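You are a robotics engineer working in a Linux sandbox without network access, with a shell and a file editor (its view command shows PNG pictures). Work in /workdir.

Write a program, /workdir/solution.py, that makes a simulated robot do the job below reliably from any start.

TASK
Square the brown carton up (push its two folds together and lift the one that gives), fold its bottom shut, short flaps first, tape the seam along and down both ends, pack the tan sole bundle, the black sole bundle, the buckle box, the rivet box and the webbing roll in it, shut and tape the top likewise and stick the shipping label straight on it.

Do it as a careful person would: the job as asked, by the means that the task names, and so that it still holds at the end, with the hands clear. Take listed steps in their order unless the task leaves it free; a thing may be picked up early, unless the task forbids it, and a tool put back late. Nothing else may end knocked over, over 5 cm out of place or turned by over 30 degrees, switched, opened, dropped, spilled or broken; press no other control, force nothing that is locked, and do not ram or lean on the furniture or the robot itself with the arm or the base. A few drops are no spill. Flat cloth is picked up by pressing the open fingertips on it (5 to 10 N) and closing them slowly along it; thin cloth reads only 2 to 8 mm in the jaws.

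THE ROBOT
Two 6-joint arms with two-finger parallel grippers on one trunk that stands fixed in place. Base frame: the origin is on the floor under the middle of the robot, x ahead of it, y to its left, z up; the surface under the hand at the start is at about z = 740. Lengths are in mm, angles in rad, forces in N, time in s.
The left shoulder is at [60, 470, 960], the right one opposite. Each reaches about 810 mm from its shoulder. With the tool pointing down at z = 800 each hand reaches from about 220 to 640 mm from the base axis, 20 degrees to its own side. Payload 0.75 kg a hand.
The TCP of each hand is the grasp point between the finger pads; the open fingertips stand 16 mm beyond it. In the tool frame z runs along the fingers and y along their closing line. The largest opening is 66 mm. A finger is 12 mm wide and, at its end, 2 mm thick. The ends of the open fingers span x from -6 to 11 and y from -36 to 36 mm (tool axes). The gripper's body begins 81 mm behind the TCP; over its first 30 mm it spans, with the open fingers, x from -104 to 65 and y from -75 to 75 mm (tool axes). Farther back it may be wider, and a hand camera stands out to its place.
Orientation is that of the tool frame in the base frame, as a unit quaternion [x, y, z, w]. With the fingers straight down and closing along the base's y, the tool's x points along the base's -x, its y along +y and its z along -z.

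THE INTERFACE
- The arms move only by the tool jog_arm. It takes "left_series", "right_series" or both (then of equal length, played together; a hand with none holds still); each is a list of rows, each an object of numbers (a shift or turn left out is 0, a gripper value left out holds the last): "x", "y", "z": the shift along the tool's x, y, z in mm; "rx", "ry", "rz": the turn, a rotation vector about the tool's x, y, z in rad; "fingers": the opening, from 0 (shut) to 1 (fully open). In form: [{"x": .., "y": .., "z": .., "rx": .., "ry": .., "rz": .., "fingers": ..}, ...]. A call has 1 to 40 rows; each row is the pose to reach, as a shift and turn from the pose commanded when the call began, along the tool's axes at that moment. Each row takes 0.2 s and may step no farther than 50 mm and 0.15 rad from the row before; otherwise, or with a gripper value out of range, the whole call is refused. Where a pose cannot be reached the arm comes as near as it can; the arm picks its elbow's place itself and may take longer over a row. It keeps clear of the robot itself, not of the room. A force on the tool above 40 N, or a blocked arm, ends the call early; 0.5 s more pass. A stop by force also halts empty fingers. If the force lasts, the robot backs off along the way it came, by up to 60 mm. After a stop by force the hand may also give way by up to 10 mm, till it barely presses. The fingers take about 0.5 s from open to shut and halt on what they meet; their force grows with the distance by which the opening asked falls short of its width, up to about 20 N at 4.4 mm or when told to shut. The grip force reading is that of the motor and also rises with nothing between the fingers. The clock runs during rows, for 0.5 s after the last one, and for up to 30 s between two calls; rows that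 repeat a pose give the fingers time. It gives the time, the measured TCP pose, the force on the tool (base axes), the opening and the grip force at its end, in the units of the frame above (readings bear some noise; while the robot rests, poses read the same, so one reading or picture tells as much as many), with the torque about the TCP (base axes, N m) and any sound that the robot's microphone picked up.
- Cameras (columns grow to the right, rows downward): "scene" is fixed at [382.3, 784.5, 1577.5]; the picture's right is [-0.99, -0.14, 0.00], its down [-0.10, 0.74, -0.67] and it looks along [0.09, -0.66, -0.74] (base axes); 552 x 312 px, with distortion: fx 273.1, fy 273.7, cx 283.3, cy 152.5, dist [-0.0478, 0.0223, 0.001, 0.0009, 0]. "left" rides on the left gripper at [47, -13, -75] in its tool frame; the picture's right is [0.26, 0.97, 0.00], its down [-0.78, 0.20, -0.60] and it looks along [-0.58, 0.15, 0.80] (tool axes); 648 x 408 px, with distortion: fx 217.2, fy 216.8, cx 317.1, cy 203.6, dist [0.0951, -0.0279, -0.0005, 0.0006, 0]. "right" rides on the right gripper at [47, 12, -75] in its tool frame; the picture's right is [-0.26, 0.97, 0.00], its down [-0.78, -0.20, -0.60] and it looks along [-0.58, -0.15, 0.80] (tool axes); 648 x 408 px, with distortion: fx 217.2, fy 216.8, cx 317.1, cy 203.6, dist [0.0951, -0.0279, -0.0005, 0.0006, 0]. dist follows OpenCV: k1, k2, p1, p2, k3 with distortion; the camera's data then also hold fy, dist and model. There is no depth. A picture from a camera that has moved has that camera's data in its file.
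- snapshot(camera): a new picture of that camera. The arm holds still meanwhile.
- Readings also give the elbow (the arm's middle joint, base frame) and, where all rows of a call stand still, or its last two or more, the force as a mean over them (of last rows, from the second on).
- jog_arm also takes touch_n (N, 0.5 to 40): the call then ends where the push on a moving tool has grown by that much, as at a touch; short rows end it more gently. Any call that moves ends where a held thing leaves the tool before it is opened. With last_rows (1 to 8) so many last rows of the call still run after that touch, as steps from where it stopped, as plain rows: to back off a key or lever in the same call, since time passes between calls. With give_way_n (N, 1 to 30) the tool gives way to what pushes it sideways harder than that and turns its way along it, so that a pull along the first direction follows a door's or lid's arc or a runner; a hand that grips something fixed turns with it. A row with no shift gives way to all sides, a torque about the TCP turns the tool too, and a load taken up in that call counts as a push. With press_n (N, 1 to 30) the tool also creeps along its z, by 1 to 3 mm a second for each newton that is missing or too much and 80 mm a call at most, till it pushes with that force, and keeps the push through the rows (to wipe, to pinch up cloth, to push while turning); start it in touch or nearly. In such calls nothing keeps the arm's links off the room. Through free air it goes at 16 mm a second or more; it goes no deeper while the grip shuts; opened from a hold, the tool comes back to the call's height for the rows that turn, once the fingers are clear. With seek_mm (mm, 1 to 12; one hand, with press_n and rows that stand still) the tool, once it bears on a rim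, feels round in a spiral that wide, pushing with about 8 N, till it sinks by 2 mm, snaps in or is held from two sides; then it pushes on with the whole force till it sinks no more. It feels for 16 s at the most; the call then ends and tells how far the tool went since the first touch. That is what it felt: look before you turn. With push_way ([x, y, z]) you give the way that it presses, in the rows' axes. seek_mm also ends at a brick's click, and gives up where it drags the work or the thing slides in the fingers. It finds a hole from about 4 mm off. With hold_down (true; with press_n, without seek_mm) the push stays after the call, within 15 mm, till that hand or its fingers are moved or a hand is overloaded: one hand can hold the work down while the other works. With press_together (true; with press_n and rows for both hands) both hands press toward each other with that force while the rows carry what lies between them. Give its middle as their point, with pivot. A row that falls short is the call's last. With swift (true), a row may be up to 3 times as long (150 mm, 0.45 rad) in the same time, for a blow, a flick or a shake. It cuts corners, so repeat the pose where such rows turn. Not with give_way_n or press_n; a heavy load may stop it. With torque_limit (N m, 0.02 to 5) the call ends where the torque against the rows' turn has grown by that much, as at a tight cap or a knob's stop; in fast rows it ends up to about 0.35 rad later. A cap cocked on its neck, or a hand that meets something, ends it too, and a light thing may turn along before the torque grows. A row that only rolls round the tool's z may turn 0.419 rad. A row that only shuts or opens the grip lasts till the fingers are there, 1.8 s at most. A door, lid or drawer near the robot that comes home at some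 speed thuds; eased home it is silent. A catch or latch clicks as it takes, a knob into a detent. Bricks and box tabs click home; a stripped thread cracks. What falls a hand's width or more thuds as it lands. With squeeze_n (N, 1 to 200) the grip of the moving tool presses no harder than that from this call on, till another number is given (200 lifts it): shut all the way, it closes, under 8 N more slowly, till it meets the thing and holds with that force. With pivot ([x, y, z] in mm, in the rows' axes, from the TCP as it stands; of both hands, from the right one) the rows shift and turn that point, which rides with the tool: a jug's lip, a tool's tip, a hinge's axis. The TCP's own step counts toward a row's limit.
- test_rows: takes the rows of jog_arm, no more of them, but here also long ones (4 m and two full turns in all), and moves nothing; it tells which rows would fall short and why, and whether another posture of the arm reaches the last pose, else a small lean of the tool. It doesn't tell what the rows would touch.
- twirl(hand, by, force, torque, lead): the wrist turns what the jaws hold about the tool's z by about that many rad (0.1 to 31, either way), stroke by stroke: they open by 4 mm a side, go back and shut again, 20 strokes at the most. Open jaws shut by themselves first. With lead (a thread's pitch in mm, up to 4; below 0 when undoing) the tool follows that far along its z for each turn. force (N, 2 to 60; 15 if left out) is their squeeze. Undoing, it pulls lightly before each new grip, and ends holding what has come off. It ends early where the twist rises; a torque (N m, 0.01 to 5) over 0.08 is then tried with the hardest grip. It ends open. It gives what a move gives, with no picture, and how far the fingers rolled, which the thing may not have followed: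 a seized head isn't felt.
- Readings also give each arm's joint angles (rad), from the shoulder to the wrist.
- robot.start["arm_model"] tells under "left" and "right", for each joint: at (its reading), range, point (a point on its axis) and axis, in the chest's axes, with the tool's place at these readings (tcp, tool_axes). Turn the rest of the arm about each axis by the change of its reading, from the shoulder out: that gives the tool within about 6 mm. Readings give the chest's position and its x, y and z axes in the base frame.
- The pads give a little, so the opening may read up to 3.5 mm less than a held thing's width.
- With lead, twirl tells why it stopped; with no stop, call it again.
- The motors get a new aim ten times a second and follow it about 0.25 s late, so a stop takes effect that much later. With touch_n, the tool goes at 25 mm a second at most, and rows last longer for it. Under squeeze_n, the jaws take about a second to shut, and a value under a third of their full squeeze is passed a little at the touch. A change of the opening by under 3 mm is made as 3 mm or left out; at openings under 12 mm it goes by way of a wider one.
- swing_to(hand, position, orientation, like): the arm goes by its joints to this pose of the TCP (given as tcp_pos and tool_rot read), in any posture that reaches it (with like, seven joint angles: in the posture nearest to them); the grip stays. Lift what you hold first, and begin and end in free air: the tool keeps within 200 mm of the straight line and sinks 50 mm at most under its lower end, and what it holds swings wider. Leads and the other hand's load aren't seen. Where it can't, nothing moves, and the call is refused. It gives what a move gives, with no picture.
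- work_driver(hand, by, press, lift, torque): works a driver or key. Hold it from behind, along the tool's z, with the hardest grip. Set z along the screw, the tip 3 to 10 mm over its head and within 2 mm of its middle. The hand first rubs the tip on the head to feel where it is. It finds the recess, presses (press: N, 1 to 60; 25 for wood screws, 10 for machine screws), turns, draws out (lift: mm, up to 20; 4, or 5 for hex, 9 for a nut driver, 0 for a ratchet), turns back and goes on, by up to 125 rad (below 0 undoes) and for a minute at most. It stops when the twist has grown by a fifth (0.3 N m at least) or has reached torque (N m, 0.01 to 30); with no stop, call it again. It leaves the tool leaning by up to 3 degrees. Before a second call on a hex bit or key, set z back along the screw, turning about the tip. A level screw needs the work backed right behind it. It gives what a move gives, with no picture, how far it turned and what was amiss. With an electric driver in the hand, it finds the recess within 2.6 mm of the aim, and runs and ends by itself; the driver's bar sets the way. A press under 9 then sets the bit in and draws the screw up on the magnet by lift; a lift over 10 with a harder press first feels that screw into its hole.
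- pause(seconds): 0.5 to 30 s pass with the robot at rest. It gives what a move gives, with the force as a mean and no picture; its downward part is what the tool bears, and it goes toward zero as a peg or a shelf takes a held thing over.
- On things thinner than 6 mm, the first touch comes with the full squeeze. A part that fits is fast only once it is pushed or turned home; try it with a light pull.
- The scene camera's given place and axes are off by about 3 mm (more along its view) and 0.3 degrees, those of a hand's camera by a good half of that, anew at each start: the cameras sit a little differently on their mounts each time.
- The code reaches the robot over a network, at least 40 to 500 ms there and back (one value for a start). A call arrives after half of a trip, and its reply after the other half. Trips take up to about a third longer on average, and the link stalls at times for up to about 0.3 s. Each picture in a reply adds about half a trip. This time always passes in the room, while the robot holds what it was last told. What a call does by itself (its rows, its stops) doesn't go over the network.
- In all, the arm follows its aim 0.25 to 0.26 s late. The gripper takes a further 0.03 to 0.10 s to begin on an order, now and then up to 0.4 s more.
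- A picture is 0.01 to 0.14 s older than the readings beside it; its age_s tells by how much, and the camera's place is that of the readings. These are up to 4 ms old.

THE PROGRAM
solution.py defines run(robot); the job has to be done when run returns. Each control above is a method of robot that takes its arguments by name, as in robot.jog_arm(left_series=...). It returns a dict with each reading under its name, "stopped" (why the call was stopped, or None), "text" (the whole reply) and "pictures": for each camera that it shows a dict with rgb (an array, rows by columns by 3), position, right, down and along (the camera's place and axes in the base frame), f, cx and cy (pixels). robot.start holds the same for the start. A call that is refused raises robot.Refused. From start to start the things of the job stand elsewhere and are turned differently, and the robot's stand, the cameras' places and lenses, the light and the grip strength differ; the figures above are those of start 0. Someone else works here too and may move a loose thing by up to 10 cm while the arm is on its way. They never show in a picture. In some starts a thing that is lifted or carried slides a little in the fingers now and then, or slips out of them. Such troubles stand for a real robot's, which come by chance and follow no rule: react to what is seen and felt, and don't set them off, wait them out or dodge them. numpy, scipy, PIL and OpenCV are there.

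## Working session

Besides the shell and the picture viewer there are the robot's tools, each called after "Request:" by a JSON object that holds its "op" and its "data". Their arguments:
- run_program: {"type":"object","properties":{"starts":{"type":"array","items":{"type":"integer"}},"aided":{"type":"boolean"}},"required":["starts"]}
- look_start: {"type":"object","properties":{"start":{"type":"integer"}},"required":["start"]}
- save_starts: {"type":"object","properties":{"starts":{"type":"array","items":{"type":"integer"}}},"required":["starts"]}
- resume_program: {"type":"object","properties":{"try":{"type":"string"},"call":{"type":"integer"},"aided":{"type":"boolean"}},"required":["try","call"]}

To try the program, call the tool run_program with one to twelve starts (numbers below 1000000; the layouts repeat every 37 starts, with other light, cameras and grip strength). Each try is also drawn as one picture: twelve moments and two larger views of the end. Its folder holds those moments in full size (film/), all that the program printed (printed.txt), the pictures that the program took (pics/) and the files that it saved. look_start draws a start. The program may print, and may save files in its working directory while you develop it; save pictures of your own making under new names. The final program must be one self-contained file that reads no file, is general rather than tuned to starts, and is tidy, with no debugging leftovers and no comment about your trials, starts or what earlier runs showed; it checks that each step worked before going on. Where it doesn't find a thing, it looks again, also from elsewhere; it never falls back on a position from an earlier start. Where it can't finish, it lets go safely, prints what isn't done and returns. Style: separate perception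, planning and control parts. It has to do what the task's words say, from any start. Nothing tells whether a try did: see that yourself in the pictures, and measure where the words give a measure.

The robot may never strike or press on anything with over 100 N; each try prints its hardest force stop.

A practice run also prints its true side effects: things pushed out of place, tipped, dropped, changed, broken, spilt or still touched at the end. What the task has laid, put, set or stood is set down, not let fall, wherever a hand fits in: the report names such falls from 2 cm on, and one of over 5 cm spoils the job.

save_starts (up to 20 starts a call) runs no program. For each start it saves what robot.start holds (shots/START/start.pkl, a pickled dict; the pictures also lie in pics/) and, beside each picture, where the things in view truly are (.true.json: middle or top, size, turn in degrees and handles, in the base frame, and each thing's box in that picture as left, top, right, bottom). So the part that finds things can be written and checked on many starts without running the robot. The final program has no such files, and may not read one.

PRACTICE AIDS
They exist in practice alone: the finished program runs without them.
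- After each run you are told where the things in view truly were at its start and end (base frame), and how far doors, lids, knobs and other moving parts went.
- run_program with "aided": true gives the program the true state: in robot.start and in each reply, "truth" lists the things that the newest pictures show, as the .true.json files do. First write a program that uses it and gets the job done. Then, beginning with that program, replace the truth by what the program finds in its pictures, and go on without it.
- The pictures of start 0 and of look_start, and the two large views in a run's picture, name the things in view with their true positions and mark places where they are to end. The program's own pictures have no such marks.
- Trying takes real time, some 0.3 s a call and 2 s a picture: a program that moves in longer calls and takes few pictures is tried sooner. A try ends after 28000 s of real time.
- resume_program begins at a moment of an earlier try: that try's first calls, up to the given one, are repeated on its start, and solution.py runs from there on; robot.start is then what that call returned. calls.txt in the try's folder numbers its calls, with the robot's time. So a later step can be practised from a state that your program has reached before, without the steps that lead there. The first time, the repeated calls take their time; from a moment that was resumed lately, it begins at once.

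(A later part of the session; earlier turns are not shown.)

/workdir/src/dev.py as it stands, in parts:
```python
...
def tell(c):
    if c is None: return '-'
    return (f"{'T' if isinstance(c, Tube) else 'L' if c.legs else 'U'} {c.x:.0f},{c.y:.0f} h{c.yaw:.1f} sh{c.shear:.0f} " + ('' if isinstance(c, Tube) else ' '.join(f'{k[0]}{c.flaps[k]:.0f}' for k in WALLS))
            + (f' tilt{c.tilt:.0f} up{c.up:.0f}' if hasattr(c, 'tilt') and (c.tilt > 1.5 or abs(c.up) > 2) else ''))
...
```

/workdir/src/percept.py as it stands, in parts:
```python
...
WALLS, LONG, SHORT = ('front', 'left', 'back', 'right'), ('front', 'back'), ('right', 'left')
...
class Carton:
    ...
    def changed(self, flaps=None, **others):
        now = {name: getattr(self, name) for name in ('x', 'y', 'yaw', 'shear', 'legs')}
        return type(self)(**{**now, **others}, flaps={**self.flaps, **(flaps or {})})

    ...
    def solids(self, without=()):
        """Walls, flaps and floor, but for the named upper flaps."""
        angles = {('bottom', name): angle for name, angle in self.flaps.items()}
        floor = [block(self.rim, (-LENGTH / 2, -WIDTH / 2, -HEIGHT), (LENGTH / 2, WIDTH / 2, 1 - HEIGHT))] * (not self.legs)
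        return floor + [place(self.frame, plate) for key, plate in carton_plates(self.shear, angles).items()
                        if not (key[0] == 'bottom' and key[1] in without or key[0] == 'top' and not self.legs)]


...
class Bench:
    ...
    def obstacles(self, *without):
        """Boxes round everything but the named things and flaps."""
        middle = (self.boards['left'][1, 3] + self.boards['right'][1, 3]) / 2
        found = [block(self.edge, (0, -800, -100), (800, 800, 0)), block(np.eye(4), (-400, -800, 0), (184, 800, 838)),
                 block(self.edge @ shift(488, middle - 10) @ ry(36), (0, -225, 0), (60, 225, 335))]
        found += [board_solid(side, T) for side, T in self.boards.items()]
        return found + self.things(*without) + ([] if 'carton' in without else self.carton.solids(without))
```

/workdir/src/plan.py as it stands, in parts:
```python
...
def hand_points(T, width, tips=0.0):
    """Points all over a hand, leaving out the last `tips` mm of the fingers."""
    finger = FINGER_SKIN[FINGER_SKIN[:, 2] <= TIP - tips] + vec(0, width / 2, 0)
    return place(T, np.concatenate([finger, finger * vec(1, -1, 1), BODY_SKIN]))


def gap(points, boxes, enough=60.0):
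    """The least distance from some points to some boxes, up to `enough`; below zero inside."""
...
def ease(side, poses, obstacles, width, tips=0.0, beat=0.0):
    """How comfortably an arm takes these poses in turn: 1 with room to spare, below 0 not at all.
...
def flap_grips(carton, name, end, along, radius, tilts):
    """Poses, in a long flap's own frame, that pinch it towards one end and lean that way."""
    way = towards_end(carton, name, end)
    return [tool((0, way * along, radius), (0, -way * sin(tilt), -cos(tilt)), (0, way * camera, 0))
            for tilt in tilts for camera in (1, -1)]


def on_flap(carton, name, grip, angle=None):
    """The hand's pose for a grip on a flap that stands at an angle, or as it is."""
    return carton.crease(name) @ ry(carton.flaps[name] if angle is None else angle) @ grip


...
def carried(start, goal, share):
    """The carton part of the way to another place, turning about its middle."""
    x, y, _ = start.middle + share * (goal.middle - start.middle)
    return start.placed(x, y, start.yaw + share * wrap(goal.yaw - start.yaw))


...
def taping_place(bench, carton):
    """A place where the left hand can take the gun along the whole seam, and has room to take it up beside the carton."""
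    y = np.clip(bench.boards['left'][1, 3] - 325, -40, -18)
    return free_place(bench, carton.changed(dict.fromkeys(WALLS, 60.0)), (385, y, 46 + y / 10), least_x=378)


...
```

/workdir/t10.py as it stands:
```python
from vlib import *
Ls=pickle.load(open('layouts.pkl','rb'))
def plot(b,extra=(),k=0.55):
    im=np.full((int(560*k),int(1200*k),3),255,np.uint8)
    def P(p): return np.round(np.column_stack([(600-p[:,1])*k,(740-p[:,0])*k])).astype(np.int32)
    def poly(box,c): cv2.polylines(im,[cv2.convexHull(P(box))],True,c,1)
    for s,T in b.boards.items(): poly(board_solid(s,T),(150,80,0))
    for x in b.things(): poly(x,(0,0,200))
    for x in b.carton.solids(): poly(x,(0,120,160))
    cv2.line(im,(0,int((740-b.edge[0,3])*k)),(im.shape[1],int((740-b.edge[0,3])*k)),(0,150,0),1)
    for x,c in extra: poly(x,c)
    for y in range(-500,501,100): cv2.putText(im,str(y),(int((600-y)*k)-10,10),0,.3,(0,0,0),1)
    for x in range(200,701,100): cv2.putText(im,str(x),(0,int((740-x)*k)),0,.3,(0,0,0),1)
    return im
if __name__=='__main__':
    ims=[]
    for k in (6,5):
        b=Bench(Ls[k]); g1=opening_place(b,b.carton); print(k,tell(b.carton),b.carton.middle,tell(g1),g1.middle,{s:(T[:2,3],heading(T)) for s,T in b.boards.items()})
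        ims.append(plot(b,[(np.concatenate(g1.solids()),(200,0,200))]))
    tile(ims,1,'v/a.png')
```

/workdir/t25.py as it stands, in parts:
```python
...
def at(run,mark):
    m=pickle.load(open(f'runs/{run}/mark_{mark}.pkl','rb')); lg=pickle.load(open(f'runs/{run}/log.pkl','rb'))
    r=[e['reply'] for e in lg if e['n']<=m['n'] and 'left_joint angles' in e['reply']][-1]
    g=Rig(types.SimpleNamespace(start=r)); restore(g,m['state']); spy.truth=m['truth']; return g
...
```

```bash
cd /workdir; cat t25.py; cat t22.py; ls runs/084_start160/mark*; cat src/dev.py
```

```text
from vlib import *
def at(run,mark):
    m=pickle.load(open(f'runs/{run}/mark_{mark}.pkl','rb')); lg=pickle.load(open(f'runs/{run}/log.pkl','rb'))
    r=[e['reply'] for e in lg if e['n']<=m['n'] and 'left_joint angles' in e['reply']][-1]
    g=Rig(types.SimpleNamespace(start=r)); restore(g,m['state']); spy.truth=m['truth']; return g
if __name__=='__main__':
    g=at('083_start130',545); b=g.bench; c=b.carton; goal=taping_place(b,c); way=[carried(c,goal,s) for s in (1/3,2/3,1)]
    first,grips,angles,w=plan_long_flaps(b,way); print(first,angles,g.arms['right'].offset.round(3))
    G=grips['right'][0]
    for st,a in [(c,-5),(c,15)]+[(s,15) for s in way]+[(goal,a) for a in (27,40,50,63,36)]:
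        T=on_flap(st,'front',G,a); print(a,T[:3,3].round(),[np.degrees(q).round() for q in inverse('right',T)[:2]], round(ease('right',[T],[],2),2))
from t10 import *
for k in (0,5,7,14,18,19,22):
  b=Bench(Ls[k]); p=packing_place(b); f=folding_place(b,Carton(0,0,0,90)); print(k,tell(p)[:12],tell(f)[:12],end=' ')
  for c0 in (f,p):
    for h in (80,84,88,92,96,100):
        b.carton=c0.changed(dict(left=75,right=75,front=-4,back=-4),yaw=h); g=taping_place(b,b.carton)
        try: r=plan_long_flaps(b,[carried(b.carton,g,s) for s in (1/3,2/3,1)]); print(r[0][0]+'/'.join(f"{np.degrees(np.arcsin(abs(G[0][1,2]))):.0f}{'*'*int(G[1]<50)}" for G in r[1].values()),end=' ')
        except Trouble: print('NONE',end=' ')
    print('|',end=' ')
  print()
runs/084_start160/mark_103.pkl
runs/084_start160/mark_121.pkl
runs/084_start160/mark_142.pkl
runs/084_start160/mark_163.pkl
runs/084_start160/mark_204.pkl
runs/084_start160/mark_221.pkl
runs/084_start160/mark_274.pkl
runs/084_start160/mark_288.pkl
runs/084_start160/mark_309.pkl
runs/084_start160/mark_32.pkl
runs/084_start160/mark_329.pkl
runs/084_start160/mark_349.pkl
runs/084_start160/mark_360.pkl
runs/084_start160/mark_374.pkl
runs/084_start160/mark_385.pkl
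runs/084_start160/mark_398.pkl
runs/084_start160/mark_402.pkl
runs/084_start160/mark_414.pkl
runs/084_start160/mark_425.pkl
runs/084_start160/mark_438.pkl
runs/084_start160/mark_452.pkl
runs/084_start160/mark_463.pkl
runs/084_start160/mark_481.pkl
runs/084_start160/mark_503.pkl
runs/084_start160/mark_523.pkl
runs/084_start160/mark_548.pkl
runs/084_start160/mark_590.pkl
runs/084_start160/mark_61.pkl
runs/084_start160/mark_627.pkl
runs/084_start160/mark_637.pkl
runs/084_start160/mark_676.pkl
runs/084_start160/mark_713.pkl
runs/084_start160/mark_723.pkl
runs/084_start160/mark_764.pkl
runs/084_start160/mark_804.pkl
runs/084_start160/mark_814.pkl
runs/084_start160/mark_853.pkl
runs/084_start160/mark_892.pkl
runs/084_start160/mark_end.pkl
runs/084_start160/mark_s0.pkl
runs/084_start160/mark_s1.pkl
runs/084_start160/mark_s10.pkl
runs/084_start160/mark_s11.pkl
runs/084_start160/mark_s2.pkl
runs/084_start160/mark_s3.pkl
runs/084_start160/mark_s4.pkl
runs/084_start160/mark_s5.pkl
runs/084_start160/mark_s6.pkl
runs/084_start160/mark_s7.pkl
runs/084_start160/mark_s8.pkl
runs/084_start160/mark_s9.pkl


import pickle, os, sys, time, traceback
from copy import deepcopy
np.set_printoptions(precision=1, suppress=True, linewidth=250)
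RESUME, MOCK, AID, UNTIL, main = None, False, False, 99, None
T0 = time.time()
def log(*a):
    line = f'{spy.n:4d} {spy.t:4.0f}s {(time.time() - T0) / 60:4.1f}m ' + ' '.join(map(str, a))
    if MOCK == 2: print(line)
    open('log.txt', 'a').write(line + '\n')
def say(*a):
    log(*a)
    if MOCK != 2: print(spy.n, *a)
class Spy:
    """dev proxy: counts calls, logs replies and state"""
    def __init__(s, robot):
        s.r = robot; s.Refused = robot.Refused; s.start = robot.start; s.n = 0; s.t = 0; s.truth = {}; s.log = []; s.rig = None; s.now = {}; s.tag = ''; s.shear = 2.0; s.inhand = {}
    def see(s, r, name):
        s.now = {t['name']: t for t in r.get('truth', [])}; s.t = r.get('t', s.t)
        held = [{'gun': 'red tape gun', 'label': 'shipping label'}.get(a.holds, a.holds) for a in s.rig.arms.values()] if s.rig else []
        for n, t in s.now.items():
            if n in s.truth and n not in held and not n.startswith('brown') and 'centre' in t and not (s.rig.bench and n in s.rig.bench.packed):
                d = np.subtract(t['centre'], s.truth[n]['centre'])
                if np.linalg.norm(d) > 4: log('   MOVED', n, d, t['centre'], t['yaw'], t['tilt'])
        for h, a in s.rig.arms.items() if s.rig and 'left_joint angles' in r else ():
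            t = s.now.get({'gun': 'red tape gun'}.get(a.holds, a.holds))
            if not a.holds: s.inhand.pop(h, None)
            elif t:
                U = inv(forward(h, np.delete(r[h + '_joint angles'], 2) + a.offset)); p = place(U, t['centre'])
                if h not in s.inhand or np.linalg.norm(p - s.inhand[h]) > 5 and not a.push.any(): log('   INHAND', a.holds, (p - place(a.held, (-141, 50, 0) if a.holds == 'gun' else (0, 0, GOODS[a.holds][2] / 2))).round(), 'tilt', t['tilt'], 'w', r[h + '_grip_width']); s.inhand[h] = p
        s.truth.update(s.now)
        if MOCK: return
        pics = r.get('pictures', {})
        for c, p in pics.items(): cv2.imwrite(f'p{s.n:03d}_{c}.png', np.ascontiguousarray(p['rgb'][:, :, ::-1]))
        e = {k: v for k, v in r.items() if k != 'pictures'}
        e['cams'] = {c: {k: v for k, v in p.items() if k != 'rgb'} for c, p in pics.items()}
        s.log.append(dict(n=s.n, name=name, tag=s.tag, reply=e, state=state() if s.rig and (pics or name != 'snapshot') else None))
        extra = [l for l in r.get('text', '').split('\n') if not l.startswith(('t:', 'left_', 'right_', 'chest', 'left joints', 'right joints', 'taken'))]
        extra = [l for l in extra if l and not (l.startswith('stops so far') and not r['stopped'])]
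        if extra and name != 'start': log('   !!', ' / '.join(extra)[:230])
    def __getattr__(s, name):
        def call(**kw):
            r = getattr(s.r, name)(**kw); s.n += 1; s.see(r, name); return r
        return call
def plain(c): return (type(c).__name__, c.x, c.y, c.yaw, c.shear, c.legs, dict(c.flaps))
def unplain(p): return globals()[p[0]](*p[1:])
def state():
    b = g.bench and dict(g.bench.__dict__, views=None, seen_at=None, carton=plain(g.bench.carton), last_seen=plain(g.bench.last_seen))
    return deepcopy(dict(bench=b, arms={h: a.__dict__ for h, a in g.arms.items()}, eyes={k: v for k, v in g.eyes.__dict__.items() if k != 'arms'}, stands=STANDS))
def restore(g, st):
    for h, d in st['arms'].items(): g.arms[h].__dict__.update(deepcopy(d))
    g.eyes.__dict__.update(st['eyes']); STANDS.update(st['stands'])
    if st['bench']:
        g.bench = object.__new__(Bench); g.bench.taken = {}; g.bench.__dict__.update(deepcopy(st['bench']), carton=unplain(st['bench']['carton']), last_seen=unplain(st['bench']['last_seen']))
def mark(name):
    if not MOCK: pickle.dump(dict(n=spy.n, state=state(), truth=spy.truth, step=spy.step), open(f'mark_{name}.pkl', 'wb')); pickle.dump(spy.log, open('log.pkl', 'wb'))
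def show(*sides, tag=''):
    log(tag, *[f'{h[0]} tip{tip_of(a.pose).round().astype(int)} lag{a.lag.round().astype(int)} F{a.force.round().astype(int)} w{a.width:.0f}' for h in sides for a in [g.arms[h]]])
def ang(T=None):
    for n, t in (spy.now if T is None else T).items():
        if n.endswith(('left wall', 'right wall')): return t['now']
        if n.endswith('back wall'): return 180 - t['now']
    return -1
def tcarton(T=None):
    """true carton frame from truth entries"""
    T = spy.now if T is None else T
    a = ang(T)
    if a < 0: a = spy.shear
    spy.shear = a
    fl = {(n.split()[3], n.split()[2]): t['now'] for n, t in T.items() if n.endswith('flap')}
    pl = carton_plates(a, fl); A, B, U, V = [], [], [], []
    ys = dict(front=(0, 1, 0), left=(0, -cos(a), sin(a)), back=(0, -1, 0), right=(0, cos(a), -sin(a)))
    for n, t in T.items():
        w = n.split()
        if n == 'brown carton': A.append(pl['front'].mean(0)); B.append(t['centre'])
        elif n.endswith('wall') and w[0] == 'brown': A.append(pl[w[2]].mean(0)); B.append(t['centre']); U.append((-1, 0, 0)); V.append(t['axis'])
        elif n.endswith('flap'): A.append(pl[w[3], w[2]].mean(0)); B.append(t['centre']); U.append(vec(*ys[w[2]]) * (1 if w[3] == 'bottom' else -1)); V.append(t['axis'])
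    if len(A) < 2: return None
    A, B = np.array(A), np.array(B, float)
    M = (B - B.mean(0)).T @ (A - A.mean(0)) + 3000 * np.array(V).T @ np.array(U)
    u, _, vt = np.linalg.svd(M); Rm = u @ np.diag([1, 1, np.linalg.det(u @ vt)]) @ vt
    return frame(Rm, B.mean(0) - Rm @ A.mean(0))
def tbox(T=None):
    """carton from truth"""
    C = tcarton(T)
    if C is None: return None
    a = spy.shear; m = place(C, tube_middle(a)); up = 'bottom' if C[2, 0] < 0 else 'top'
    if abs(C[2, 0]) < 0.7: c = Tube(*C[:2, 3], heading(C), a); c.tilt = np.degrees(np.arccos(min(1, C[2, 2]))); c.up = C[2, 3] - 740; return c
    fl = {n.split()[2]: t['now'] for n, t in spy.truth.items() if n.endswith(up + ' flap')}
    yaw = np.degrees(np.arctan2(C[1, 1], C[0, 1])); fl = {**dict.fromkeys(WALLS, 0.0), **fl}
    if up == 'top': fl = dict(fl, front=fl['back'], back=fl['front']); a = 180 - a
    if abs(wrap(yaw - 70)) > 90: yaw = wrap(yaw + 180); fl = dict(front=fl['back'], back=fl['front'], left=fl['right'], right=fl['left'])
    c = Carton(m[0], m[1], yaw, a, up == 'bottom', fl); c.tilt = np.degrees(np.arccos(min(1, abs(C[2, 0])))); c.up = m[2] - c.middle[2]; return c
def tell(c):
    if c is None: return '-'
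    return (f"{'T' if isinstance(c, Tube) else 'L' if c.legs else 'U'} {c.x:.0f},{c.y:.0f} h{c.yaw:.1f} sh{c.shear:.0f} " + ('' if isinstance(c, Tube) else ' '.join(f'{k[0]}{c.flaps[k]:.0f}' for k in WALLS))
            + (f' tilt{c.tilt:.0f} up{c.up:.0f}' if hasattr(c, 'tilt') and (c.tilt > 1.5 or abs(c.up) > 2) else ''))
def tthing(n, T=None):
    t = (spy.truth if T is None else T).get({'gun': 'red tape gun', 'label': 'shipping label'}.get(n, n))
    if t is None: return None
    if n == 'gun': return level(*t['centre'][:2], t['yaw'], 778) @ shift(141, -50, 0)
    return level(*t['centre'][:2], t['yaw'] + 90, t['centre'][2] - (GOODS[n][2] / 2 if n in GOODS else 0))
def off(n, A):
    B = tthing(n)
    if A is None or B is None: return 'none' if A is None else f'{A[:3, 3].round()} {heading(A):.0f}'
    at = (-141, 50, 0) if n == 'gun' else (0, 0, 0)
    return np.r_[place(A, at) - place(B, at), 0 if 'roll' in n else wrap(heading(A) - heading(B), 180)].round().astype(int).tolist()
def pg():
    """believed and true roller place in the rim frame"""
    L, b = g.arms['left'], g.bench.carton
    U = L.pose @ L.held; t = spy.now.get('red tape gun'); B = inv(b.rim) @ U
    s = f'   roller {B[:3,3].round()} lean {np.degrees(np.arctan2(-B[0,0],-B[2,0])):.0f} lag{(inv(b.rim)[:3,:3]@(U[:3,3]-(L.goal@L.held)[:3,3])).round()} F{(inv(b.rim)[:3,:3]@L.force).round()} w{L.width:.1f}'
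    c = tbox()
    if t and c:
        c0, h = (place(inv(c.rim), p) for p in (t['centre'], t['handles'][0])); d = h - c0; l = np.degrees(np.arctan2(d[0], d[2]) - np.arctan2(18, 93))
        s += f" TRUE {(c0-gun_at(0,0,l)[:3,:3]@(-141,50,0)).round()} lean {l:.0f} {tell(c)}"
    log(s)
def wrapped(name, before=None, after=None, owner=None):
    f = getattr(owner, name) if owner else globals()[name]
    def w(*a, **k):
        if before: before(*a, **k)
        r = f(*a, **k)
        if after:
            r2 = after(r, *a, **k); r = r if r2 is None else r2
        return r
    setattr(owner, name, w) if owner else globals().__setitem__(name, w)
def instrument():
    for n in ('shift_flat open_tube stand_carton bend fold_short_flap fold_long_flaps flip pick_up put_back put_in peel_label lay_label wipe_label recover look_for').split():
        def before(rig, *a, n=n, **k):
            spy.tag = n; mark(f'{spy.n}'); log('>', n, *[x if isinstance(x, (str, tuple)) else tell(x) for x in a if isinstance(x, (str, tuple, Carton))])
        wrapped(n, before, lambda r, *a, **k: None if MOCK else log('  done', tell(tbox())))
    wrapped('plan_flip', None, lambda r, b, c, goal: log('   flip to', tell(goal), r[1], f'{r[2]:.2f}'))
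    wrapped('choose_hand', None, lambda r, o, poses, obst, w, what: log('   grip', r[0], r[1][1][:3, 2].round(2), r[1][1][:3, 3].round(), r[1][1][:3, 0].round(1), f'ease {ease(r[0], poses(r[1]), obst, w):.2f}'))
    wrapped('choose', None, lambda r, *a, **k: log('   lean', r) if k.get('what') == 'bend the tube' else None)
    wrapped('plan_long_flaps', None, lambda r, *a: log('   longs', r[0], [(round(np.degrees(np.arcsin(abs(G[0][1, 2])))), G[1]) for G in r[1].values()], r[3]))
    for n in ('choose_both',):
        wrapped(n, None, lambda r, *a, **k: log('   chose', str(r if isinstance(r, dict) else r[0])[:110]) if 'array' not in str(r if isinstance(r, dict) else r[0]) else None)
    if MOCK: return
    def found(r, views, expected):
        t = tbox(); log(f'  SEEN {tell(r[0])} ({r[1]:.2f}) TRUE {tell(t)}')
        if t and AID:
            c = r[0]; e = [np.hypot(c.x - t.x, c.y - t.y) / 8, abs(wrap(c.yaw - t.yaw)) / 4, abs(c.shear - t.shear) / 8] + [abs(c.flaps[k] - t.flaps[k]) / 8 for k in LONG] + [(c.flaps[k] > 50) != (t.flaps[k] > 50) for k in SHORT]
            if max(e) >= 1 or r[1] <= 0.55 or type(c) != type(t) or c.legs != t.legs: say('AIDED carton'); return t, 1.0
    wrapped('find_carton', None, found)
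    def refined(r, views, n, T, *a):
        log('  refine', n, off(n, r), 'from', off(n, T))
    wrapped('refine', None, refined)
    wrapped('lies_in', None, lambda r, v, c, n: log('   in', n, r, (spy.truth[n]['centre'], spy.truth[n]['tilt']) if n in spy.truth else ''))
    wrapped('card_share', None, lambda r, view, c: log(f'   share {view.camera} {r:.2f}', tell(tbox()) if view.camera == 'scene' else ''))
    wrapped('tape_contrasts', None, lambda r, *a: log('   tape', ' '.join(f'{v:.1f}' for v in r)))
    wrapped('roll', None, lambda *a, **k: pg(), Taping)
    wrapped('grip', None, lambda r, rig, *a, **k: show(*[h for h in SIDE if h in k], tag='   grip'), Rig)
    wrapped('wait', None, lambda r, rig, *a: show(*SIDE, tag='   held ' + tell(tbox())), Rig)
    wrapped('lifting_way', None, lambda r, b, n, T, G: log('   turn', round(heading(r[8] @ inv(G) @ ry(-56)) - heading(T))) if n == 'gun' else None)
    def ingun(r, views, T):
        t = spy.now.get('red tape gun'); s = ''
        if t: c, h = place(inv(T), t['centre']), place(inv(T), t['handles'][0]); s = f'TRUE {c[0] + 141:.0f} {c[2] + (c[2] - h[2]) * 141 / 93:.0f}'
        log('   gun', None if r is None else (inv(T) @ r)[:3, 3].round(), s)
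    wrapped('gun_in_hand', None, ingun)
    def calibrated(r, rig, *a):
        t = tbox(spy.truth); F = r['flat'] @ shift(y=80)
        log('  cal', *[f'{n[:5]}{off(n, T)}' for n, T in r.items() if n in BELONGS['left'] + BELONGS['right']], f'flat {F[:2,3]} {heading(F):.1f} TRUE {tell(t)} edge {r["edge"][0,3]:.0f}')
    wrapped('calibrate', None, calibrated, Rig)
def run(robot):
    global g, spy
    spy = Spy(robot); g = Rig(spy); spy.step = 0; spy.see(robot.start, 'start'); spy.rig = g; instrument()
    if RESUME:
        m = pickle.load(open(f'/workdir/runs/{RESUME[0]}/mark_{RESUME[1]}.pkl', 'rb'))
        restore(g, m['state']); spy.n, spy.step, spy.truth = m['n'], m['step'], dict(m['truth'], **({} if MOCK else spy.truth))
        if 'left_joint angles' not in g.reply: g.reply = dict(g.reply, t=-1)
    if MOCK: robot.adopt(g)
    try:
        if main: return main()
        for spy.step in range(spy.step, min(UNTIL, len(STEPS))):
            what, step = STEPS[spy.step]; log('==', spy.step, what); mark(f's{spy.step}')
            def logged(rig):
                try: step(rig)
                except Trouble as e:
                    log('TROUBLE', e, [f.name for f in traceback.extract_tb(sys.exc_info()[2]) if f.name not in ('w', 'logged', 'expect')]); print(spy.n, end=' '); raise
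            if not carry_out(g, logged, 1 if MOCK else 4): say('GAVE UP', what); break
        else: say('finished')
        if g.bench and UNTIL > 20: carry_out(g, clear_hands)
    except Trouble as e: say('TROUBLE', e)
    finally:
        log('end'); mark('end')
def why(side, poses, obstacles, width, tips=0):
    for k, T in enumerate(poses):
        f = inverse(side, T); st = np.linalg.norm(T[:3, 3] - HAND * T[:3, 2] - shoulder(side))
        boxes = obstacles[k] if isinstance(obstacles[0], list) else obstacles; P = hand_points(T, width, tips)
        gs = [gap(P, [b]) for b in boxes]; j = int(np.argmin(gs)); i = int(np.argmin([gap(p[None], [boxes[j]]) for p in P]))
        print(f'  {side[0]}{k} st{st:.0f}', np.degrees(f[0]).round() if f else None, f'gap {gs[j]:.0f} box{j}', boxes[j].mean(0).round(), 'hand pt', place(inv(T), P[i]).round())
def explain():
    """print why the options of the last failed choice fail"""
    f = best_of; fails = []
    def w(side, options, poses_of, obstacles, width, tips=0.0):
        r = f(side, options, poses_of, obstacles, width, tips)
        if r[0] is None:
            o = max(options, key=lambda o: ease(side, poses_of(o), obstacles, width, tips, -9))
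            fails.append((spy.n, ease(side, poses_of(o), obstacles, width, tips, -9), str(o)[:60].replace('\n', ''), side, poses_of(o), obstacles, width, tips))
        return r
    globals()['best_of'] = w
    def tell_why(*a):
        for side in SIDE:
            last = [x for x in fails if x[0] == fails[-1][0] and x[3] == side]
            if last: x = max(last, key=lambda x: x[1]); print(' option', x[2]); why(*x[3:])
    wrapped('recover', tell_why)
```

```bash
cd /workdir; cat src/kin.py; cat src/control.py
```

```text
from contextlib import suppress
from copy import copy
from functools import partial

import cv2
import numpy as np
from scipy.spatial.transform import Rotation

# ======================================================================
# Geometry.  Poses are 4 x 4 matrices in mm; angles are degrees, except joint angles.
# ======================================================================

SIDE = {'left': 1.0, 'right': -1.0}
OTHER = {'left': 'right', 'right': 'left'}
UPPER_ARM, FOREARM, HAND, ELBOW_OFFSET, REACH = 305.8, 300.0, 199.7, 0.1965, 596.0
TIP = 16.0
JOINT_RANGE = np.array([[-3.054, 3.054], [-1.815, 1.221], [0.035, 3.106],
                        [-3.054, 3.054], [-1.832, 2.199], [-3.054, 3.054]])


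class Trouble(Exception):
    """A step cannot be carried out or did not work."""


def expect(condition, complaint):
    if not condition:
        raise Trouble(complaint)


def vec(*values):
    return np.array(values, float)


def unit(v):
    return np.asarray(v, float) / np.linalg.norm(v)


def cos(degrees):
    return np.cos(np.radians(degrees))


def sin(degrees):
    return np.sin(np.radians(degrees))


def wrap(angle, period=360.0):
    return (angle + period / 2) % period - period / 2


def shift(x=0.0, y=0.0, z=0.0):
    T = np.eye(4)
    T[:3, 3] = x, y, z
    return T


def spin(axis, degrees):
    T = np.eye(4)
    a, b = (axis + 1) % 3, (axis + 2) % 3
    T[a, a] = T[b, b] = cos(degrees)
    T[b, a] = sin(degrees)
    T[a, b] = -T[b, a]
    return T


def rx(degrees):
    return spin(0, degrees)


def ry(degrees):
    return spin(1, degrees)


def rz(degrees):
    return spin(2, degrees)


def frame(R, p):
    T = np.eye(4)
    T[:3, :3], T[:3, 3] = R, p
    return T


def inv(T):
    return frame(T[:3, :3].T, -T[:3, :3].T @ T[:3, 3])


def place(T, points):
    return np.asarray(points, float) @ T[:3, :3].T + T[:3, 3]


def nudge(six):
    """The pose for a shift and a rotation vector."""
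    return frame(cv2.Rodrigues(np.array(six[3:], float))[0], six[:3])


def as_six(T):
    return np.r_[T[:3, 3], Rotation.from_matrix(T[:3, :3]).as_rotvec()]


def heading(T):
    return float(np.degrees(np.arctan2(T[1, 0], T[0, 0])))


def turned(T, degrees):
    """A pose turned about the vertical through its origin."""
    return frame(rz(degrees)[:3, :3] @ T[:3, :3], T[:3, 3])


def tool(point, fingers, camera, back=TIP):
    """The tool pose with the fingertips at a point, pointing along `fingers`, camera side towards `camera`."""
    z = unit(fingers)
    x = unit(np.asarray(camera, float) - z * np.dot(camera, z))
    return frame(np.column_stack([x, np.cross(z, x), z]), np.asarray(point, float) - back * z)


def tip_of(T):
    return T[:3, 3] + TIP * T[:3, 2]


def stand(side, error=np.zeros(5)):
    """An arm's frame at its shoulder, given how far it is shifted and tilted from the place that the readings assume."""
    return shift(60, 470 * SIDE[side], 960) @ shift(*error[:3]) @ rx(error[3]) @ ry(error[4])


STANDS = {side: stand(side) for side in SIDE}


def shoulder(side):
    return STANDS[side][:3, 3]


def chain(side, q, base=None):
    """Frames of the upper arm, forearm, rolled forearm and tool for six joint angles."""
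    s, d = -SIDE[side], np.degrees(q)
    upper = (STANDS[side] if base is None else base) @ rz(s * d[0]) @ ry(d[1] + np.degrees(ELBOW_OFFSET))
    fore = upper @ shift(z=UPPER_ARM) @ ry(d[2] - np.degrees(ELBOW_OFFSET))
    wrist = fore @ shift(z=FOREARM) @ rz(s * d[3])
    return upper, fore, wrist, wrist @ ry(d[4]) @ rz(s * d[5]) @ shift(z=HAND)


def forward(side, q, base=None):
    return chain(side, q, base)[3]


def inverse(side, T):
    """Both wrist solutions (elbow up) for a tool pose; none when it is out of reach."""
    s, T = -SIDE[side], inv(STANDS[side]) @ T
    w = T[:3, 3] - T[:3, 2] * HAND
    reach = np.linalg.norm(w)
    if not 120 < reach < REACH:
        return []
    c = (reach ** 2 - UPPER_ARM ** 2 - FOREARM ** 2) / (2 * UPPER_ARM * FOREARM)
    bend = np.arccos(c)
    upper = np.arctan2(np.hypot(w[0], w[1]), w[2]) - np.arctan2(FOREARM * np.sin(bend), UPPER_ARM + FOREARM * c)
    waist = np.arctan2(w[1], w[0])
    M = (rz(np.degrees(waist)) @ ry(np.degrees(upper + bend))).T @ frame(T[:3, :3], 0)
    pitch = np.arccos(np.clip(M[2, 2], -1, 1))
    return [vec(s * waist, upper - ELBOW_OFFSET, bend + ELBOW_OFFSET, s * np.arctan2(k * M[1, 2], k * M[0, 2]),
                k * pitch, s * np.arctan2(k * M[2, 1], -k * M[2, 0])) for k in (1, -1)]


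def nearest_posture(side, T, q):
    """The joint angles for a pose that follow on from q without a jump, or None."""
    found = [q + wrap(a - q, 2 * np.pi) for a in inverse(side, T)]
    return min(found, key=lambda a: np.abs(a - q).sum()) if found else None


def joint_margin(q):
    return float(min((q - JOINT_RANGE[:, 0]).min(), (JOINT_RANGE[:, 1] - q).min()))


def posture(side, T):
    """The joint angles for a pose with the wrist bent the usual way."""
    found = inverse(side, T)
    if not found or joint_margin(found[0]) < 0.03:
        raise Trouble(f'the {side} arm cannot reach {np.round(T[:3, 3])}')
    return found[0]


def joint_axes(side, q):
    """Axis and a point of each joint, the link frames, for six joint angles."""
    upper, fore, wrist, hand = links = chain(side, q)
    s = -SIDE[side]
    axes = np.array([vec(0, 0, s), upper[:3, 1], upper[:3, 1], s * fore[:3, 2], wrist[:3, 1], s * hand[:3, 2]])
    return axes, np.array([T[:3, 3] for T in (upper, upper, fore, wrist, wrist, wrist)]), links


def gravity_levers(side, q):
    """For each joint, the gravity torque of a unit lever along the upper arm, forearm, tool z and tool x."""
    axes, _, (upper, fore, _, hand) = joint_axes(side, q)
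    along = np.array([upper[:3, 2], fore[:3, 2], hand[:3, 2], hand[:3, 0]])
    levers = axes @ np.cross(along, vec(0, 0, -1)).T
    levers[2:, 0] = levers[3:, 1] = 0
    return levers


def between(A, B, share, about=TIP):
    """A pose part of the way from A to B, with the point `about` mm beyond the TCP going straight."""
    A, B = A @ shift(z=about), B @ shift(z=about)
    return A @ nudge(as_six(inv(A) @ B) * share) @ shift(z=-about)


# ======================================================================
# Control: soft arms made to follow poses
# ======================================================================

FRICTION_BAND = vec(0.005, 0.010, 0.008, 0.003, 0.0023, 0.005)
SAG = np.array([[0, 0, 0, 0], [0.0165, 0.010, 0.0024, 0], [0, 0.0098, 0.0022, 0],
                [0, 0, 0.009, 0], [0, 0, 0.005, 0], [0, 0, 0, 0]])
COMPLIANCE = vec(0.0105, 0.0035, 0.003, 0.022, 0.0125, 0.012)
LOADS = {'gun': (4.0, (-130, 45, 0)), 'label': (0.0, (0, 0, 0))}
ROW_TIME, ROW_SHIFT, ROW_TURN, LONGEST_SHIFT, LONGEST_TURN = 0.2, 32.0, 0.10, 46.0, 0.14


def in_steps(ways, step, turn, least=1, about=TIP):
    """Equally long lists of poses, filled in alike so that no step is longer than given."""
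    filled = {side: way[:1] for side, way in ways.items()}
    for k in range(len(next(iter(ways.values()))) - 1):
        gaps = np.array([as_six(inv(way[k]) @ way[k + 1]) for way in ways.values()])
        count = max(least, int(np.ceil(max(np.linalg.norm(gaps[:, :3], axis=1).max() / step,
                                           np.linalg.norm(gaps[:, 3:], axis=1).max() / turn))))
        for side, way in ways.items():
            filled[side] += [between(way[k], way[k + 1], i / count, about) for i in range(1, count + 1)]
    return filled


def row(change, fingers):
    values = dict(zip(('x', 'y', 'z', 'rx', 'ry', 'rz'), as_six(change).tolist()))
    return values if fingers is None else {**values, 'fingers': float(np.clip(fingers / 66.0, 0, 1))}


class Arm:
    """One arm: turns wanted tool poses into commands that allow for sag and joint friction."""

    def __init__(self, side, reading):
        self.side = side
        self.offset = np.zeros(6)
        self.bias = np.zeros(6)
        self.way = np.zeros(6)
        self.push = np.zeros(3)
        self.goal = None
        self.carry()
        self.read(reading)
        self.rejoin()

    def read(self, reading):
        self.q = np.delete(reading[self.side + '_joint angles'], 2)
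        self.force = np.array(reading[self.side + '_wrist_force'])
        self.width = reading[self.side + '_grip_width']

    def sag(self, q):
        """How far the joints yield to gravity, to the load and to the push that the hand is to give."""
        axes, points, links = joint_axes(self.side, q)
        torque = (np.cross(axes, place(links[3], self.push_at) - points) @ self.push
                  + np.cross(axes, place(links[3], self.weight_at) - points)[:, 2] * self.weight) / 1000
        return (SAG * gravity_levers(self.side, q)).sum(1) - COMPLIANCE * torque

    @property
    def pose(self):
        """Where the tool is believed to be."""
        return forward(self.side, self.q + self.offset)

    @property
    def lag(self):
        """How far the fingertips are from where they were sent."""
        return tip_of(self.pose) - tip_of(self.goal)

    def boxes(self):
        """Boxes round the arm and what it holds."""
        return (hand_boxes(self.pose, self.width) + limb_solids(self.side, self.q)[:2]
                + [place(self.pose, box) for box in self.load])

    def carry(self, name=None, held=np.eye(4), way_up=()):
        """Tell what the hand has taken, that thing's pose in the tool's frame, and the hand's way up from where it belongs."""
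        self.holds, self.held, self.way_up = name, held, way_up
        self.resting = way_up[-1] if name == 'gun' else home(self.side)
        self.weight, middle = LOADS.get(name, (1.5 * bool(name), (0, 0, 18)))
        self.weight_at, self.push_at = place(held, middle), held[:3, 3] if name == 'gun' else vec(0, 0, TIP)

    @property
    def load(self):
        return boxes_of(self.holds, self.held) if self.holds else []

    def rejoin(self, command=None):
        """Take the present place as the goal, as after a stop."""
        self.goal, self.q_goal = self.pose, self.q.copy()
        self.command = forward(self.side, self.aim(self.q)) if command is None else command
        self.push = np.zeros(3)

    def aim(self, q):
        """The joint command that brings the readings to q."""
        return q - self.sag(q) + FRICTION_BAND * self.way + self.bias

    def postures(self, poses):
        """The joint readings to aim for along a list of poses."""
        q, found = self.q_goal + self.offset, []
        for T in poses:
            after = nearest_posture(self.side, T, q)
            if after is None or joint_margin(after) < 0.03 or np.abs(after - q).max() > 0.9:
                raise Trouble(f'the {self.side} arm cannot reach {np.round(T[:3, 3])}')
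            q = after
            found.append(q - self.offset)
        return found

    def commands(self, poses, pushes):
        """The poses to command, beginning with the present command, for the hand to pass through these."""
        found = [self.command]
        for T, q, self.push in zip(poses, self.postures(poses), pushes):
            self.way = np.clip(self.way + (q - self.q_goal) / 0.0015, -1, 1)
            self.goal, self.q_goal, self.command = T, q, forward(self.side, self.aim(q))
            found.append(self.command)
        return found

    def correct(self, offset, base):
        """From now on take the joints to stand this much beyond their readings, and the shoulder to be at `base`."""
        self.command = base @ inv(STANDS[self.side]) @ self.command
        self.offset, STANDS[self.side] = offset, base
        self.goal = forward(self.side, self.q_goal + offset)

    def learn(self, gain):
        """Fold the error left after a move through free air into later commands."""
        self.bias += gain * np.clip(self.q_goal - self.q, -0.05, 0.05) * (np.abs(self.way) == 1)
        self.q_goal = self.q.copy()


class Rig:
    """Both arms and the cameras."""

    def __init__(self, robot):
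        self.robot = robot
        self.arms = {side: Arm(side, robot.start) for side in SIDE}
        self.eyes = Eyes(self.arms)
        self.reply = robot.start
        self.bench = None
        self.set_down, self.again = {}, False

    def take(self, reply):
        self.reply = reply
        for arm in self.arms.values():
            arm.read(reply)

    def look(self, camera):
        return self.eyes.view(camera, self.robot.snapshot(camera=camera)['pictures'][camera])

    def calibrate(self, views, things, reaches):
        """Fit the errors of the arms and cameras to views of some things; returns the poses of those."""
        things = self.eyes.calibrate(views, things, reaches)
        for side, arm in self.arms.items():
            error = self.eyes.errors[side]
            arm.correct(np.radians(error[Eyes.JOINTS]), stand(side, error[Eyes.STAND]))
        return things

    def play(self, tracks, fingers=None, push=None, **options):
        """Run equally long lists of poses, one row each.

        `push` gives, for a hand, the force that it is to exert by the last row, or one for each row."""
        fingers = fingers if isinstance(fingers, dict) else dict.fromkeys(tracks, fingers)
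        for side, track in tracks.items():
            self.arms[side].postures(track)
        ways = {}
        for side, track in tracks.items():
            arm = self.arms[side]
            wanted = np.array((push or {}).get(side, arm.push), float)
            ways[side] = arm.commands(track, wanted if wanted.ndim == 2 else np.linspace(arm.push, wanted, len(track) + 1)[1:])
        ways = in_steps(ways, LONGEST_SHIFT, LONGEST_TURN, about=0)
        for first in range(0, len(next(iter(ways.values()))) - 1, 40):
            series = {side + '_series': [row(inv(way[first]) @ T, fingers.get(side)) for T in way[first + 1:first + 41]]
                      for side, way in ways.items()}
            try:
                self.take(self.robot.jog_arm(**series, **options))
            except self.robot.Refused as refusal:
                for side, way in ways.items():
                    self.arms[side].rejoin(way[first])
                raise Trouble(f'a move was refused: {refusal}')
            stopped = self.reply['stopped'] or ('short of its goal' if 'out of reach' in self.reply['text'] else None)
            if stopped:
                for side in tracks:
                    arm = self.arms[side]
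                    arm.rejoin(forward(side, arm.q) if 'now the measured one' in self.reply['text'] else None)
                raise Trouble(f'a move was stopped: {stopped}')

    def move(self, left=None, right=None, speed=160.0, free=False, fingers=None, rows=1, push=None, **options):
        """Go through waypoints with one hand or both in step; `free` says that nothing is touched at the end."""
        ways = {side: way if isinstance(way, list) else [way]
                for side, way in (('left', left), ('right', right)) if way is not None}
        count = max(len(way) for way in ways.values())
        ways = {side: [self.arms[side].goal] + way + way[-1:] * (count - len(way)) for side, way in ways.items()}
        step = min(ROW_SHIFT, speed * ROW_TIME)
        change = max([np.linalg.norm(force - self.arms[side].push) for side, force in (push or {}).items()], default=0)
        ways = in_steps(ways, step, min(ROW_TURN, step / 100), max(rows, int(change / count / 3) + 1))
        self.play({side: way[1:] for side, way in ways.items()}, fingers, push, **options)
        for side in ways if free else ():
            self.arms[side].learn(0.7)

    def go(self, side, way, **options):
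        self.move(**{side: way}, **options)

    def travel(self, side, T, fingers=None):
        """Go round all that is known to a pose in free air."""
        arm, other = self.arms[side], self.arms[OTHER[side]]
        widths = arm.width, arm.width if fingers is None else fingers
        shapes = [thinned(np.concatenate([hand_points(np.eye(4), width)] + [skin(box, 12.0) for box in arm.load]), 12.0)
                  for width in widths]
        out, rest = route(side, arm.q_goal + arm.offset, posture(side, T), shapes, self.bench.obstacles() + other.boxes(), arm.resting)
        if abs(widths[0] - widths[1]) > 4 and len(out) > 2:
            self.follow(side, out)
            self.follow(side, rest, fingers)
        else:
            self.follow(side, out + rest[1:], fingers)
        arm.learn(0.7)

    def follow(self, side, way, fingers=None):
        """Pass through postures at an even pace."""
        poses = [forward(side, q) for q in way]
        steps = np.array([as_six(inv(A) @ B) for A, B in zip(poses, poses[1:])])
        rows = np.r_[0, np.cumsum(np.maximum(np.linalg.norm(steps[:, :3], axis=1) / ROW_SHIFT,
                                             np.linalg.norm(steps[:, 3:], axis=1) / ROW_TURN))]
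        times = np.linspace(0, rows[-1], int(rows[-1]) + 2)[1:]
        track = [forward(side, q) for q in np.column_stack([np.interp(times, rows, joint) for joint in np.transpose(way)])]
        self.play({side: track}, fingers, {side: np.zeros((len(track), 3))})

    def settle(self, *sides):
        """Work off the remaining error of hands that hang free."""
        for _ in range(3):
            late = [side for side in sides if np.linalg.norm(self.arms[side].lag) > 1.5]
            if not late:
                break
            self.move(**{side: self.arms[side].goal for side in late}, free=True)

    def rehearse(self, starts, ends, tolerance=1.0, speed=25.0):
        """Repeat a short approach through free air, correcting it each time, until it ends at the right height."""
        for _ in range(5):
            self.move(**{side: [starts[side], ends[side]] for side in ends}, speed=speed)
            if all(abs(self.arms[side].lag[2]) < tolerance for side in ends):
                break
            for side in ends:
                self.arms[side].learn(0.9)

    def wait(self, seconds):
        self.take(self.robot.pause(seconds=seconds))

    def grip(self, squeeze=200.0, **widths):
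        """Open or shut hands and wait until the fingers have come to rest."""
        for _ in range(4):
            before = {side: self.arms[side].width for side in widths}
            self.take(self.robot.jog_arm(**{side + '_series': [row(np.eye(4), width)] * 2 for side, width in widths.items()},
                                         squeeze_n=squeeze))
            if all(min(abs(self.arms[side].width - value) for value in (before[side], widths[side] or -9)) < 1.5 for side in widths):
                break
```

```bash
cd /workdir; cat > t29.py <<'E'
from t25 import *
for run,m in (('084_start160',548),('083_start130',545)):
    g=at(run,m); b=g.bench; c=b.carton; goal=taping_place(b,c); way=[carried(c,goal,s) for s in (1/3,2/3,1)]
    print(run,tell(c),tell(goal))
    folded = goal.changed(dict.fromkeys(LONG, 37.0)).solids(('front', *SHORT))
    for G in flap_grips(c,'front','right',76,46,(55,50,45,60,40,35,30,25)):
        print(round(np.degrees(np.arcsin(abs(G[1,2])))), G[1,0].round(1),'gap',[round(gap(hand_points(on_flap(goal,'front',G,a),2),folded)) for a in (55,63)], end=' ')
        print('start',[round(ease('right',[on_flap(c,'front',G,a)],b.obstacles('carton'),30),1) for a in (-5,15,40,60)],'goal',[round(ease('right',[on_flap(goal,'front',G,a)],b.obstacles('carton'),30),1) for a in (0,15,22,30,36,43,50,56,63)])
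E
python3 t29.py
```

```text
084_start160 U 384,-43 h91.8 sh90 f-5 l73 b-5 r73 U 385,-18 h44.2 sh90 f60 l60 b60 r60
55 -0.6 gap [20, 13] start [1.0, 1.0, 1.0, 1.0] goal [1.0, 0.1, 0.5, -0.3, 0.4, 0.9, 1.0, 1.0, 1.0]
55 0.6 gap [13, 9] start [1.0, 1.0, 1.0, 1.0] goal [1.0, 1.0, 0.6, -0.3, 0.4, np.float64(0.6), np.float64(0.3), np.float64(0.0), np.float64(-0.2)]
50 -0.6 gap [22, 15] start [1.0, 1.0, 1.0, 1.0] goal [1.0, np.float64(0.5), 0.0, 0.8, 1.0, 1.0, 1.0, 1.0, 1.0]
50 0.6 gap [8, 5] start [1.0, 1.0, 1.0, 1.0] goal [1.0, np.float64(0.5), 0.0, 0.8, 1.0, 1.0, 1.0, np.float64(1.0), np.float64(0.7)]
45 -0.7 gap [20, 14] start [1.0, 1.0, 1.0, 1.0] goal [1.0, np.float64(0.1), np.float64(0.0), np.float64(0.7), 1.0, 1.0, 1.0, 1.0, 1.0]
45 0.7 gap [5, 2] start [1.0, 1.0, 1.0, 1.0] goal [1.0, np.float64(0.1), np.float64(0.0), np.float64(0.7), 1.0, 1.0, 1.0, 1.0, 1.0]
60 -0.5 gap [19, 12] start [1.0, 1.0, 1.0, 1.0] goal [1.0, -0.2, 0.3, -0.1, -0.4, 0.1, 0.5, 0.7, 0.9]
60 0.5 gap [18, 13] start [1.0, 1.0, 1.0, 1.0] goal [1.0, np.float64(0.7), np.float64(0.4), -0.1, -0.4, np.float64(-0.2), np.float64(-0.3), np.float64(-0.6), np.float64(-0.8)]
40 -0.8 gap [12, 6] start [1.0, 1.0, 1.0, 1.0] goal [1.0, np.float64(0.2), np.float64(0.1), np.float64(0.7), 1.0, 1.0, 1.0, 1.0, 1.0]
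40 0.8 gap [1, -1] start [1.0, 1.0, 1.0, 1.0] goal [1.0, np.float64(0.2), np.float64(0.1), np.float64(0.7), 1.0, 1.0, 1.0, 1.0, 1.0]
35 -0.8 gap [6, -1] start [1.0, 1.0, 1.0, 1.0] goal [1.0, np.float64(0.8), np.float64(0.7), np.float64(1.0), 1.0, 1.0, 1.0, 1.0, 1.0]
35 0.8 gap [-2, -2] start [1.0, 1.0, 1.0, 1.0] goal [1.0, np.float64(0.8), 0.3, np.float64(1.0), 1.0, 1.0, 1.0, 1.0, 1.0]
30 -0.9 gap [-1, -1] start [1.0, 1.0, 1.0, 1.0] goal [1.0, 1.0, 1.0, 1.0, 1.0, 1.0, 1.0, 1.0, 1.0]
30 0.9 gap [-2, -2] start [1.0, 1.0, 1.0, 1.0] goal [1.0, 0.5, -0.1, 1.0, 1.0, 1.0, 1.0, 1.0, 1.0]
25 -0.9 gap [-1, -2] start [1.0, 1.0, 1.0, 1.0] goal [1.0, 1.0, 1.0, 1.0, 1.0, 1.0, 1.0, 1.0, 1.0]
25 0.9 gap [-1, -1] start [1.0, 1.0, 1.0, 1.0] goal [1.0, 0.3, -0.3, 1.0, 1.0, 1.0, 1.0, 1.0, 1.0]
083_start130 U 386,-45 h94.6 sh91 f-5 l73 b-6 r73 U 385,-40 h42.0 sh91 f60 l60 b60 r60
55 -0.6 gap [20, 13] start [1.0, 1.0, 1.0, 1.0] goal [1.0, 0.2, 0.4, -0.5, 0.2, 0.7, 1.0, 1.0, 1.0]
55 0.6 gap [14, 11] start [1.0, 1.0, 1.0, 1.0] goal [1.0, 1.0, 0.8, -0.5, 0.2, np.float64(0.2), np.float64(-0.0), np.float64(-0.2), np.float64(-0.4)]
50 -0.6 gap [22, 15] start [1.0, 1.0, 1.0, 1.0] goal [1.0, np.float64(0.6), 0.4, 0.5, 1.0, 1.0, 1.0, 1.0, 1.0]
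50 0.6 gap [10, 6] start [1.0, 1.0, 1.0, 1.0] goal [1.0, np.float64(0.6), 0.4, 0.5, 1.0, 1.0, np.float64(0.7), np.float64(0.5), np.float64(0.2)]
45 -0.7 gap [21, 16] start [1.0, 1.0, 1.0, 1.0] goal [1.0, np.float64(0.1), np.float64(0.1), np.float64(0.7), 1.0, 1.0, 1.0, 1.0, 1.0]
45 0.7 gap [6, 3] start [1.0, 1.0, 1.0, 1.0] goal [1.0, np.float64(0.1), np.float64(0.1), np.float64(0.7), 1.0, 1.0, 1.0, 1.0, 1.0]
60 -0.5 gap [19, 12] start [1.0, 1.0, 1.0, 1.0] goal [1.0, -0.2, 0.2, 0.0, -0.5, -0.0, 0.4, 0.6, 0.8]
60 0.5 gap [19, 14] start [1.0, 1.0, 1.0, 1.0] goal [1.0, np.float64(0.5), np.float64(0.2), 0.0, -0.5, -0.0, np.float64(-0.6), np.float64(-0.8), np.float64(-1.0)]
40 -0.8 gap [14, 8] start [1.0, 1.0, 1.0, 1.0] goal [1.0, np.float64(0.2), np.float64(0.0), np.float64(0.6), 1.0, 1.0, 1.0, 1.0, 1.0]
40 0.8 gap [2, 0] start [1.0, 1.0, 1.0, 1.0] goal [1.0, np.float64(0.2), np.float64(0.0), np.float64(0.6), 1.0, 1.0, 1.0, 1.0, 1.0]
35 -0.8 gap [7, 0] start [1.0, 1.0, 1.0, 1.0] goal [1.0, np.float64(0.7), np.float64(0.6), np.float64(0.9), 1.0, 1.0, 1.0, 1.0, 1.0]
35 0.8 gap [-2, -2] start [1.0, 1.0, 1.0, 1.0] goal [1.0, np.float64(0.7), 0.2, np.float64(0.9), 1.0, 1.0, 1.0, 1.0, 1.0]
30 -0.9 gap [1, -1] start [1.0, 1.0, 1.0, 1.0] goal [1.0, 1.0, 1.0, 1.0, 1.0, 1.0, 1.0, 1.0, 1.0]
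30 0.9 gap [-2, -2] start [1.0, 1.0, 1.0, 1.0] goal [1.0, 0.7, -0.2, 1.0, 1.0, 1.0, 1.0, 1.0, 1.0]
25 -0.9 gap [-1, -2] start [1.0, 1.0, 1.0, 1.0] goal [1.0, 1.0, 1.0, 1.0, 1.0, 1.0, 1.0, 1.0, 1.0]
25 0.9 gap [-1, -2] start [1.0, 1.0, 1.0, 1.0] goal [1.0, 0.4, -0.3, 1.0, 1.0, 1.0, 1.0, 1.0, 1.0]
```

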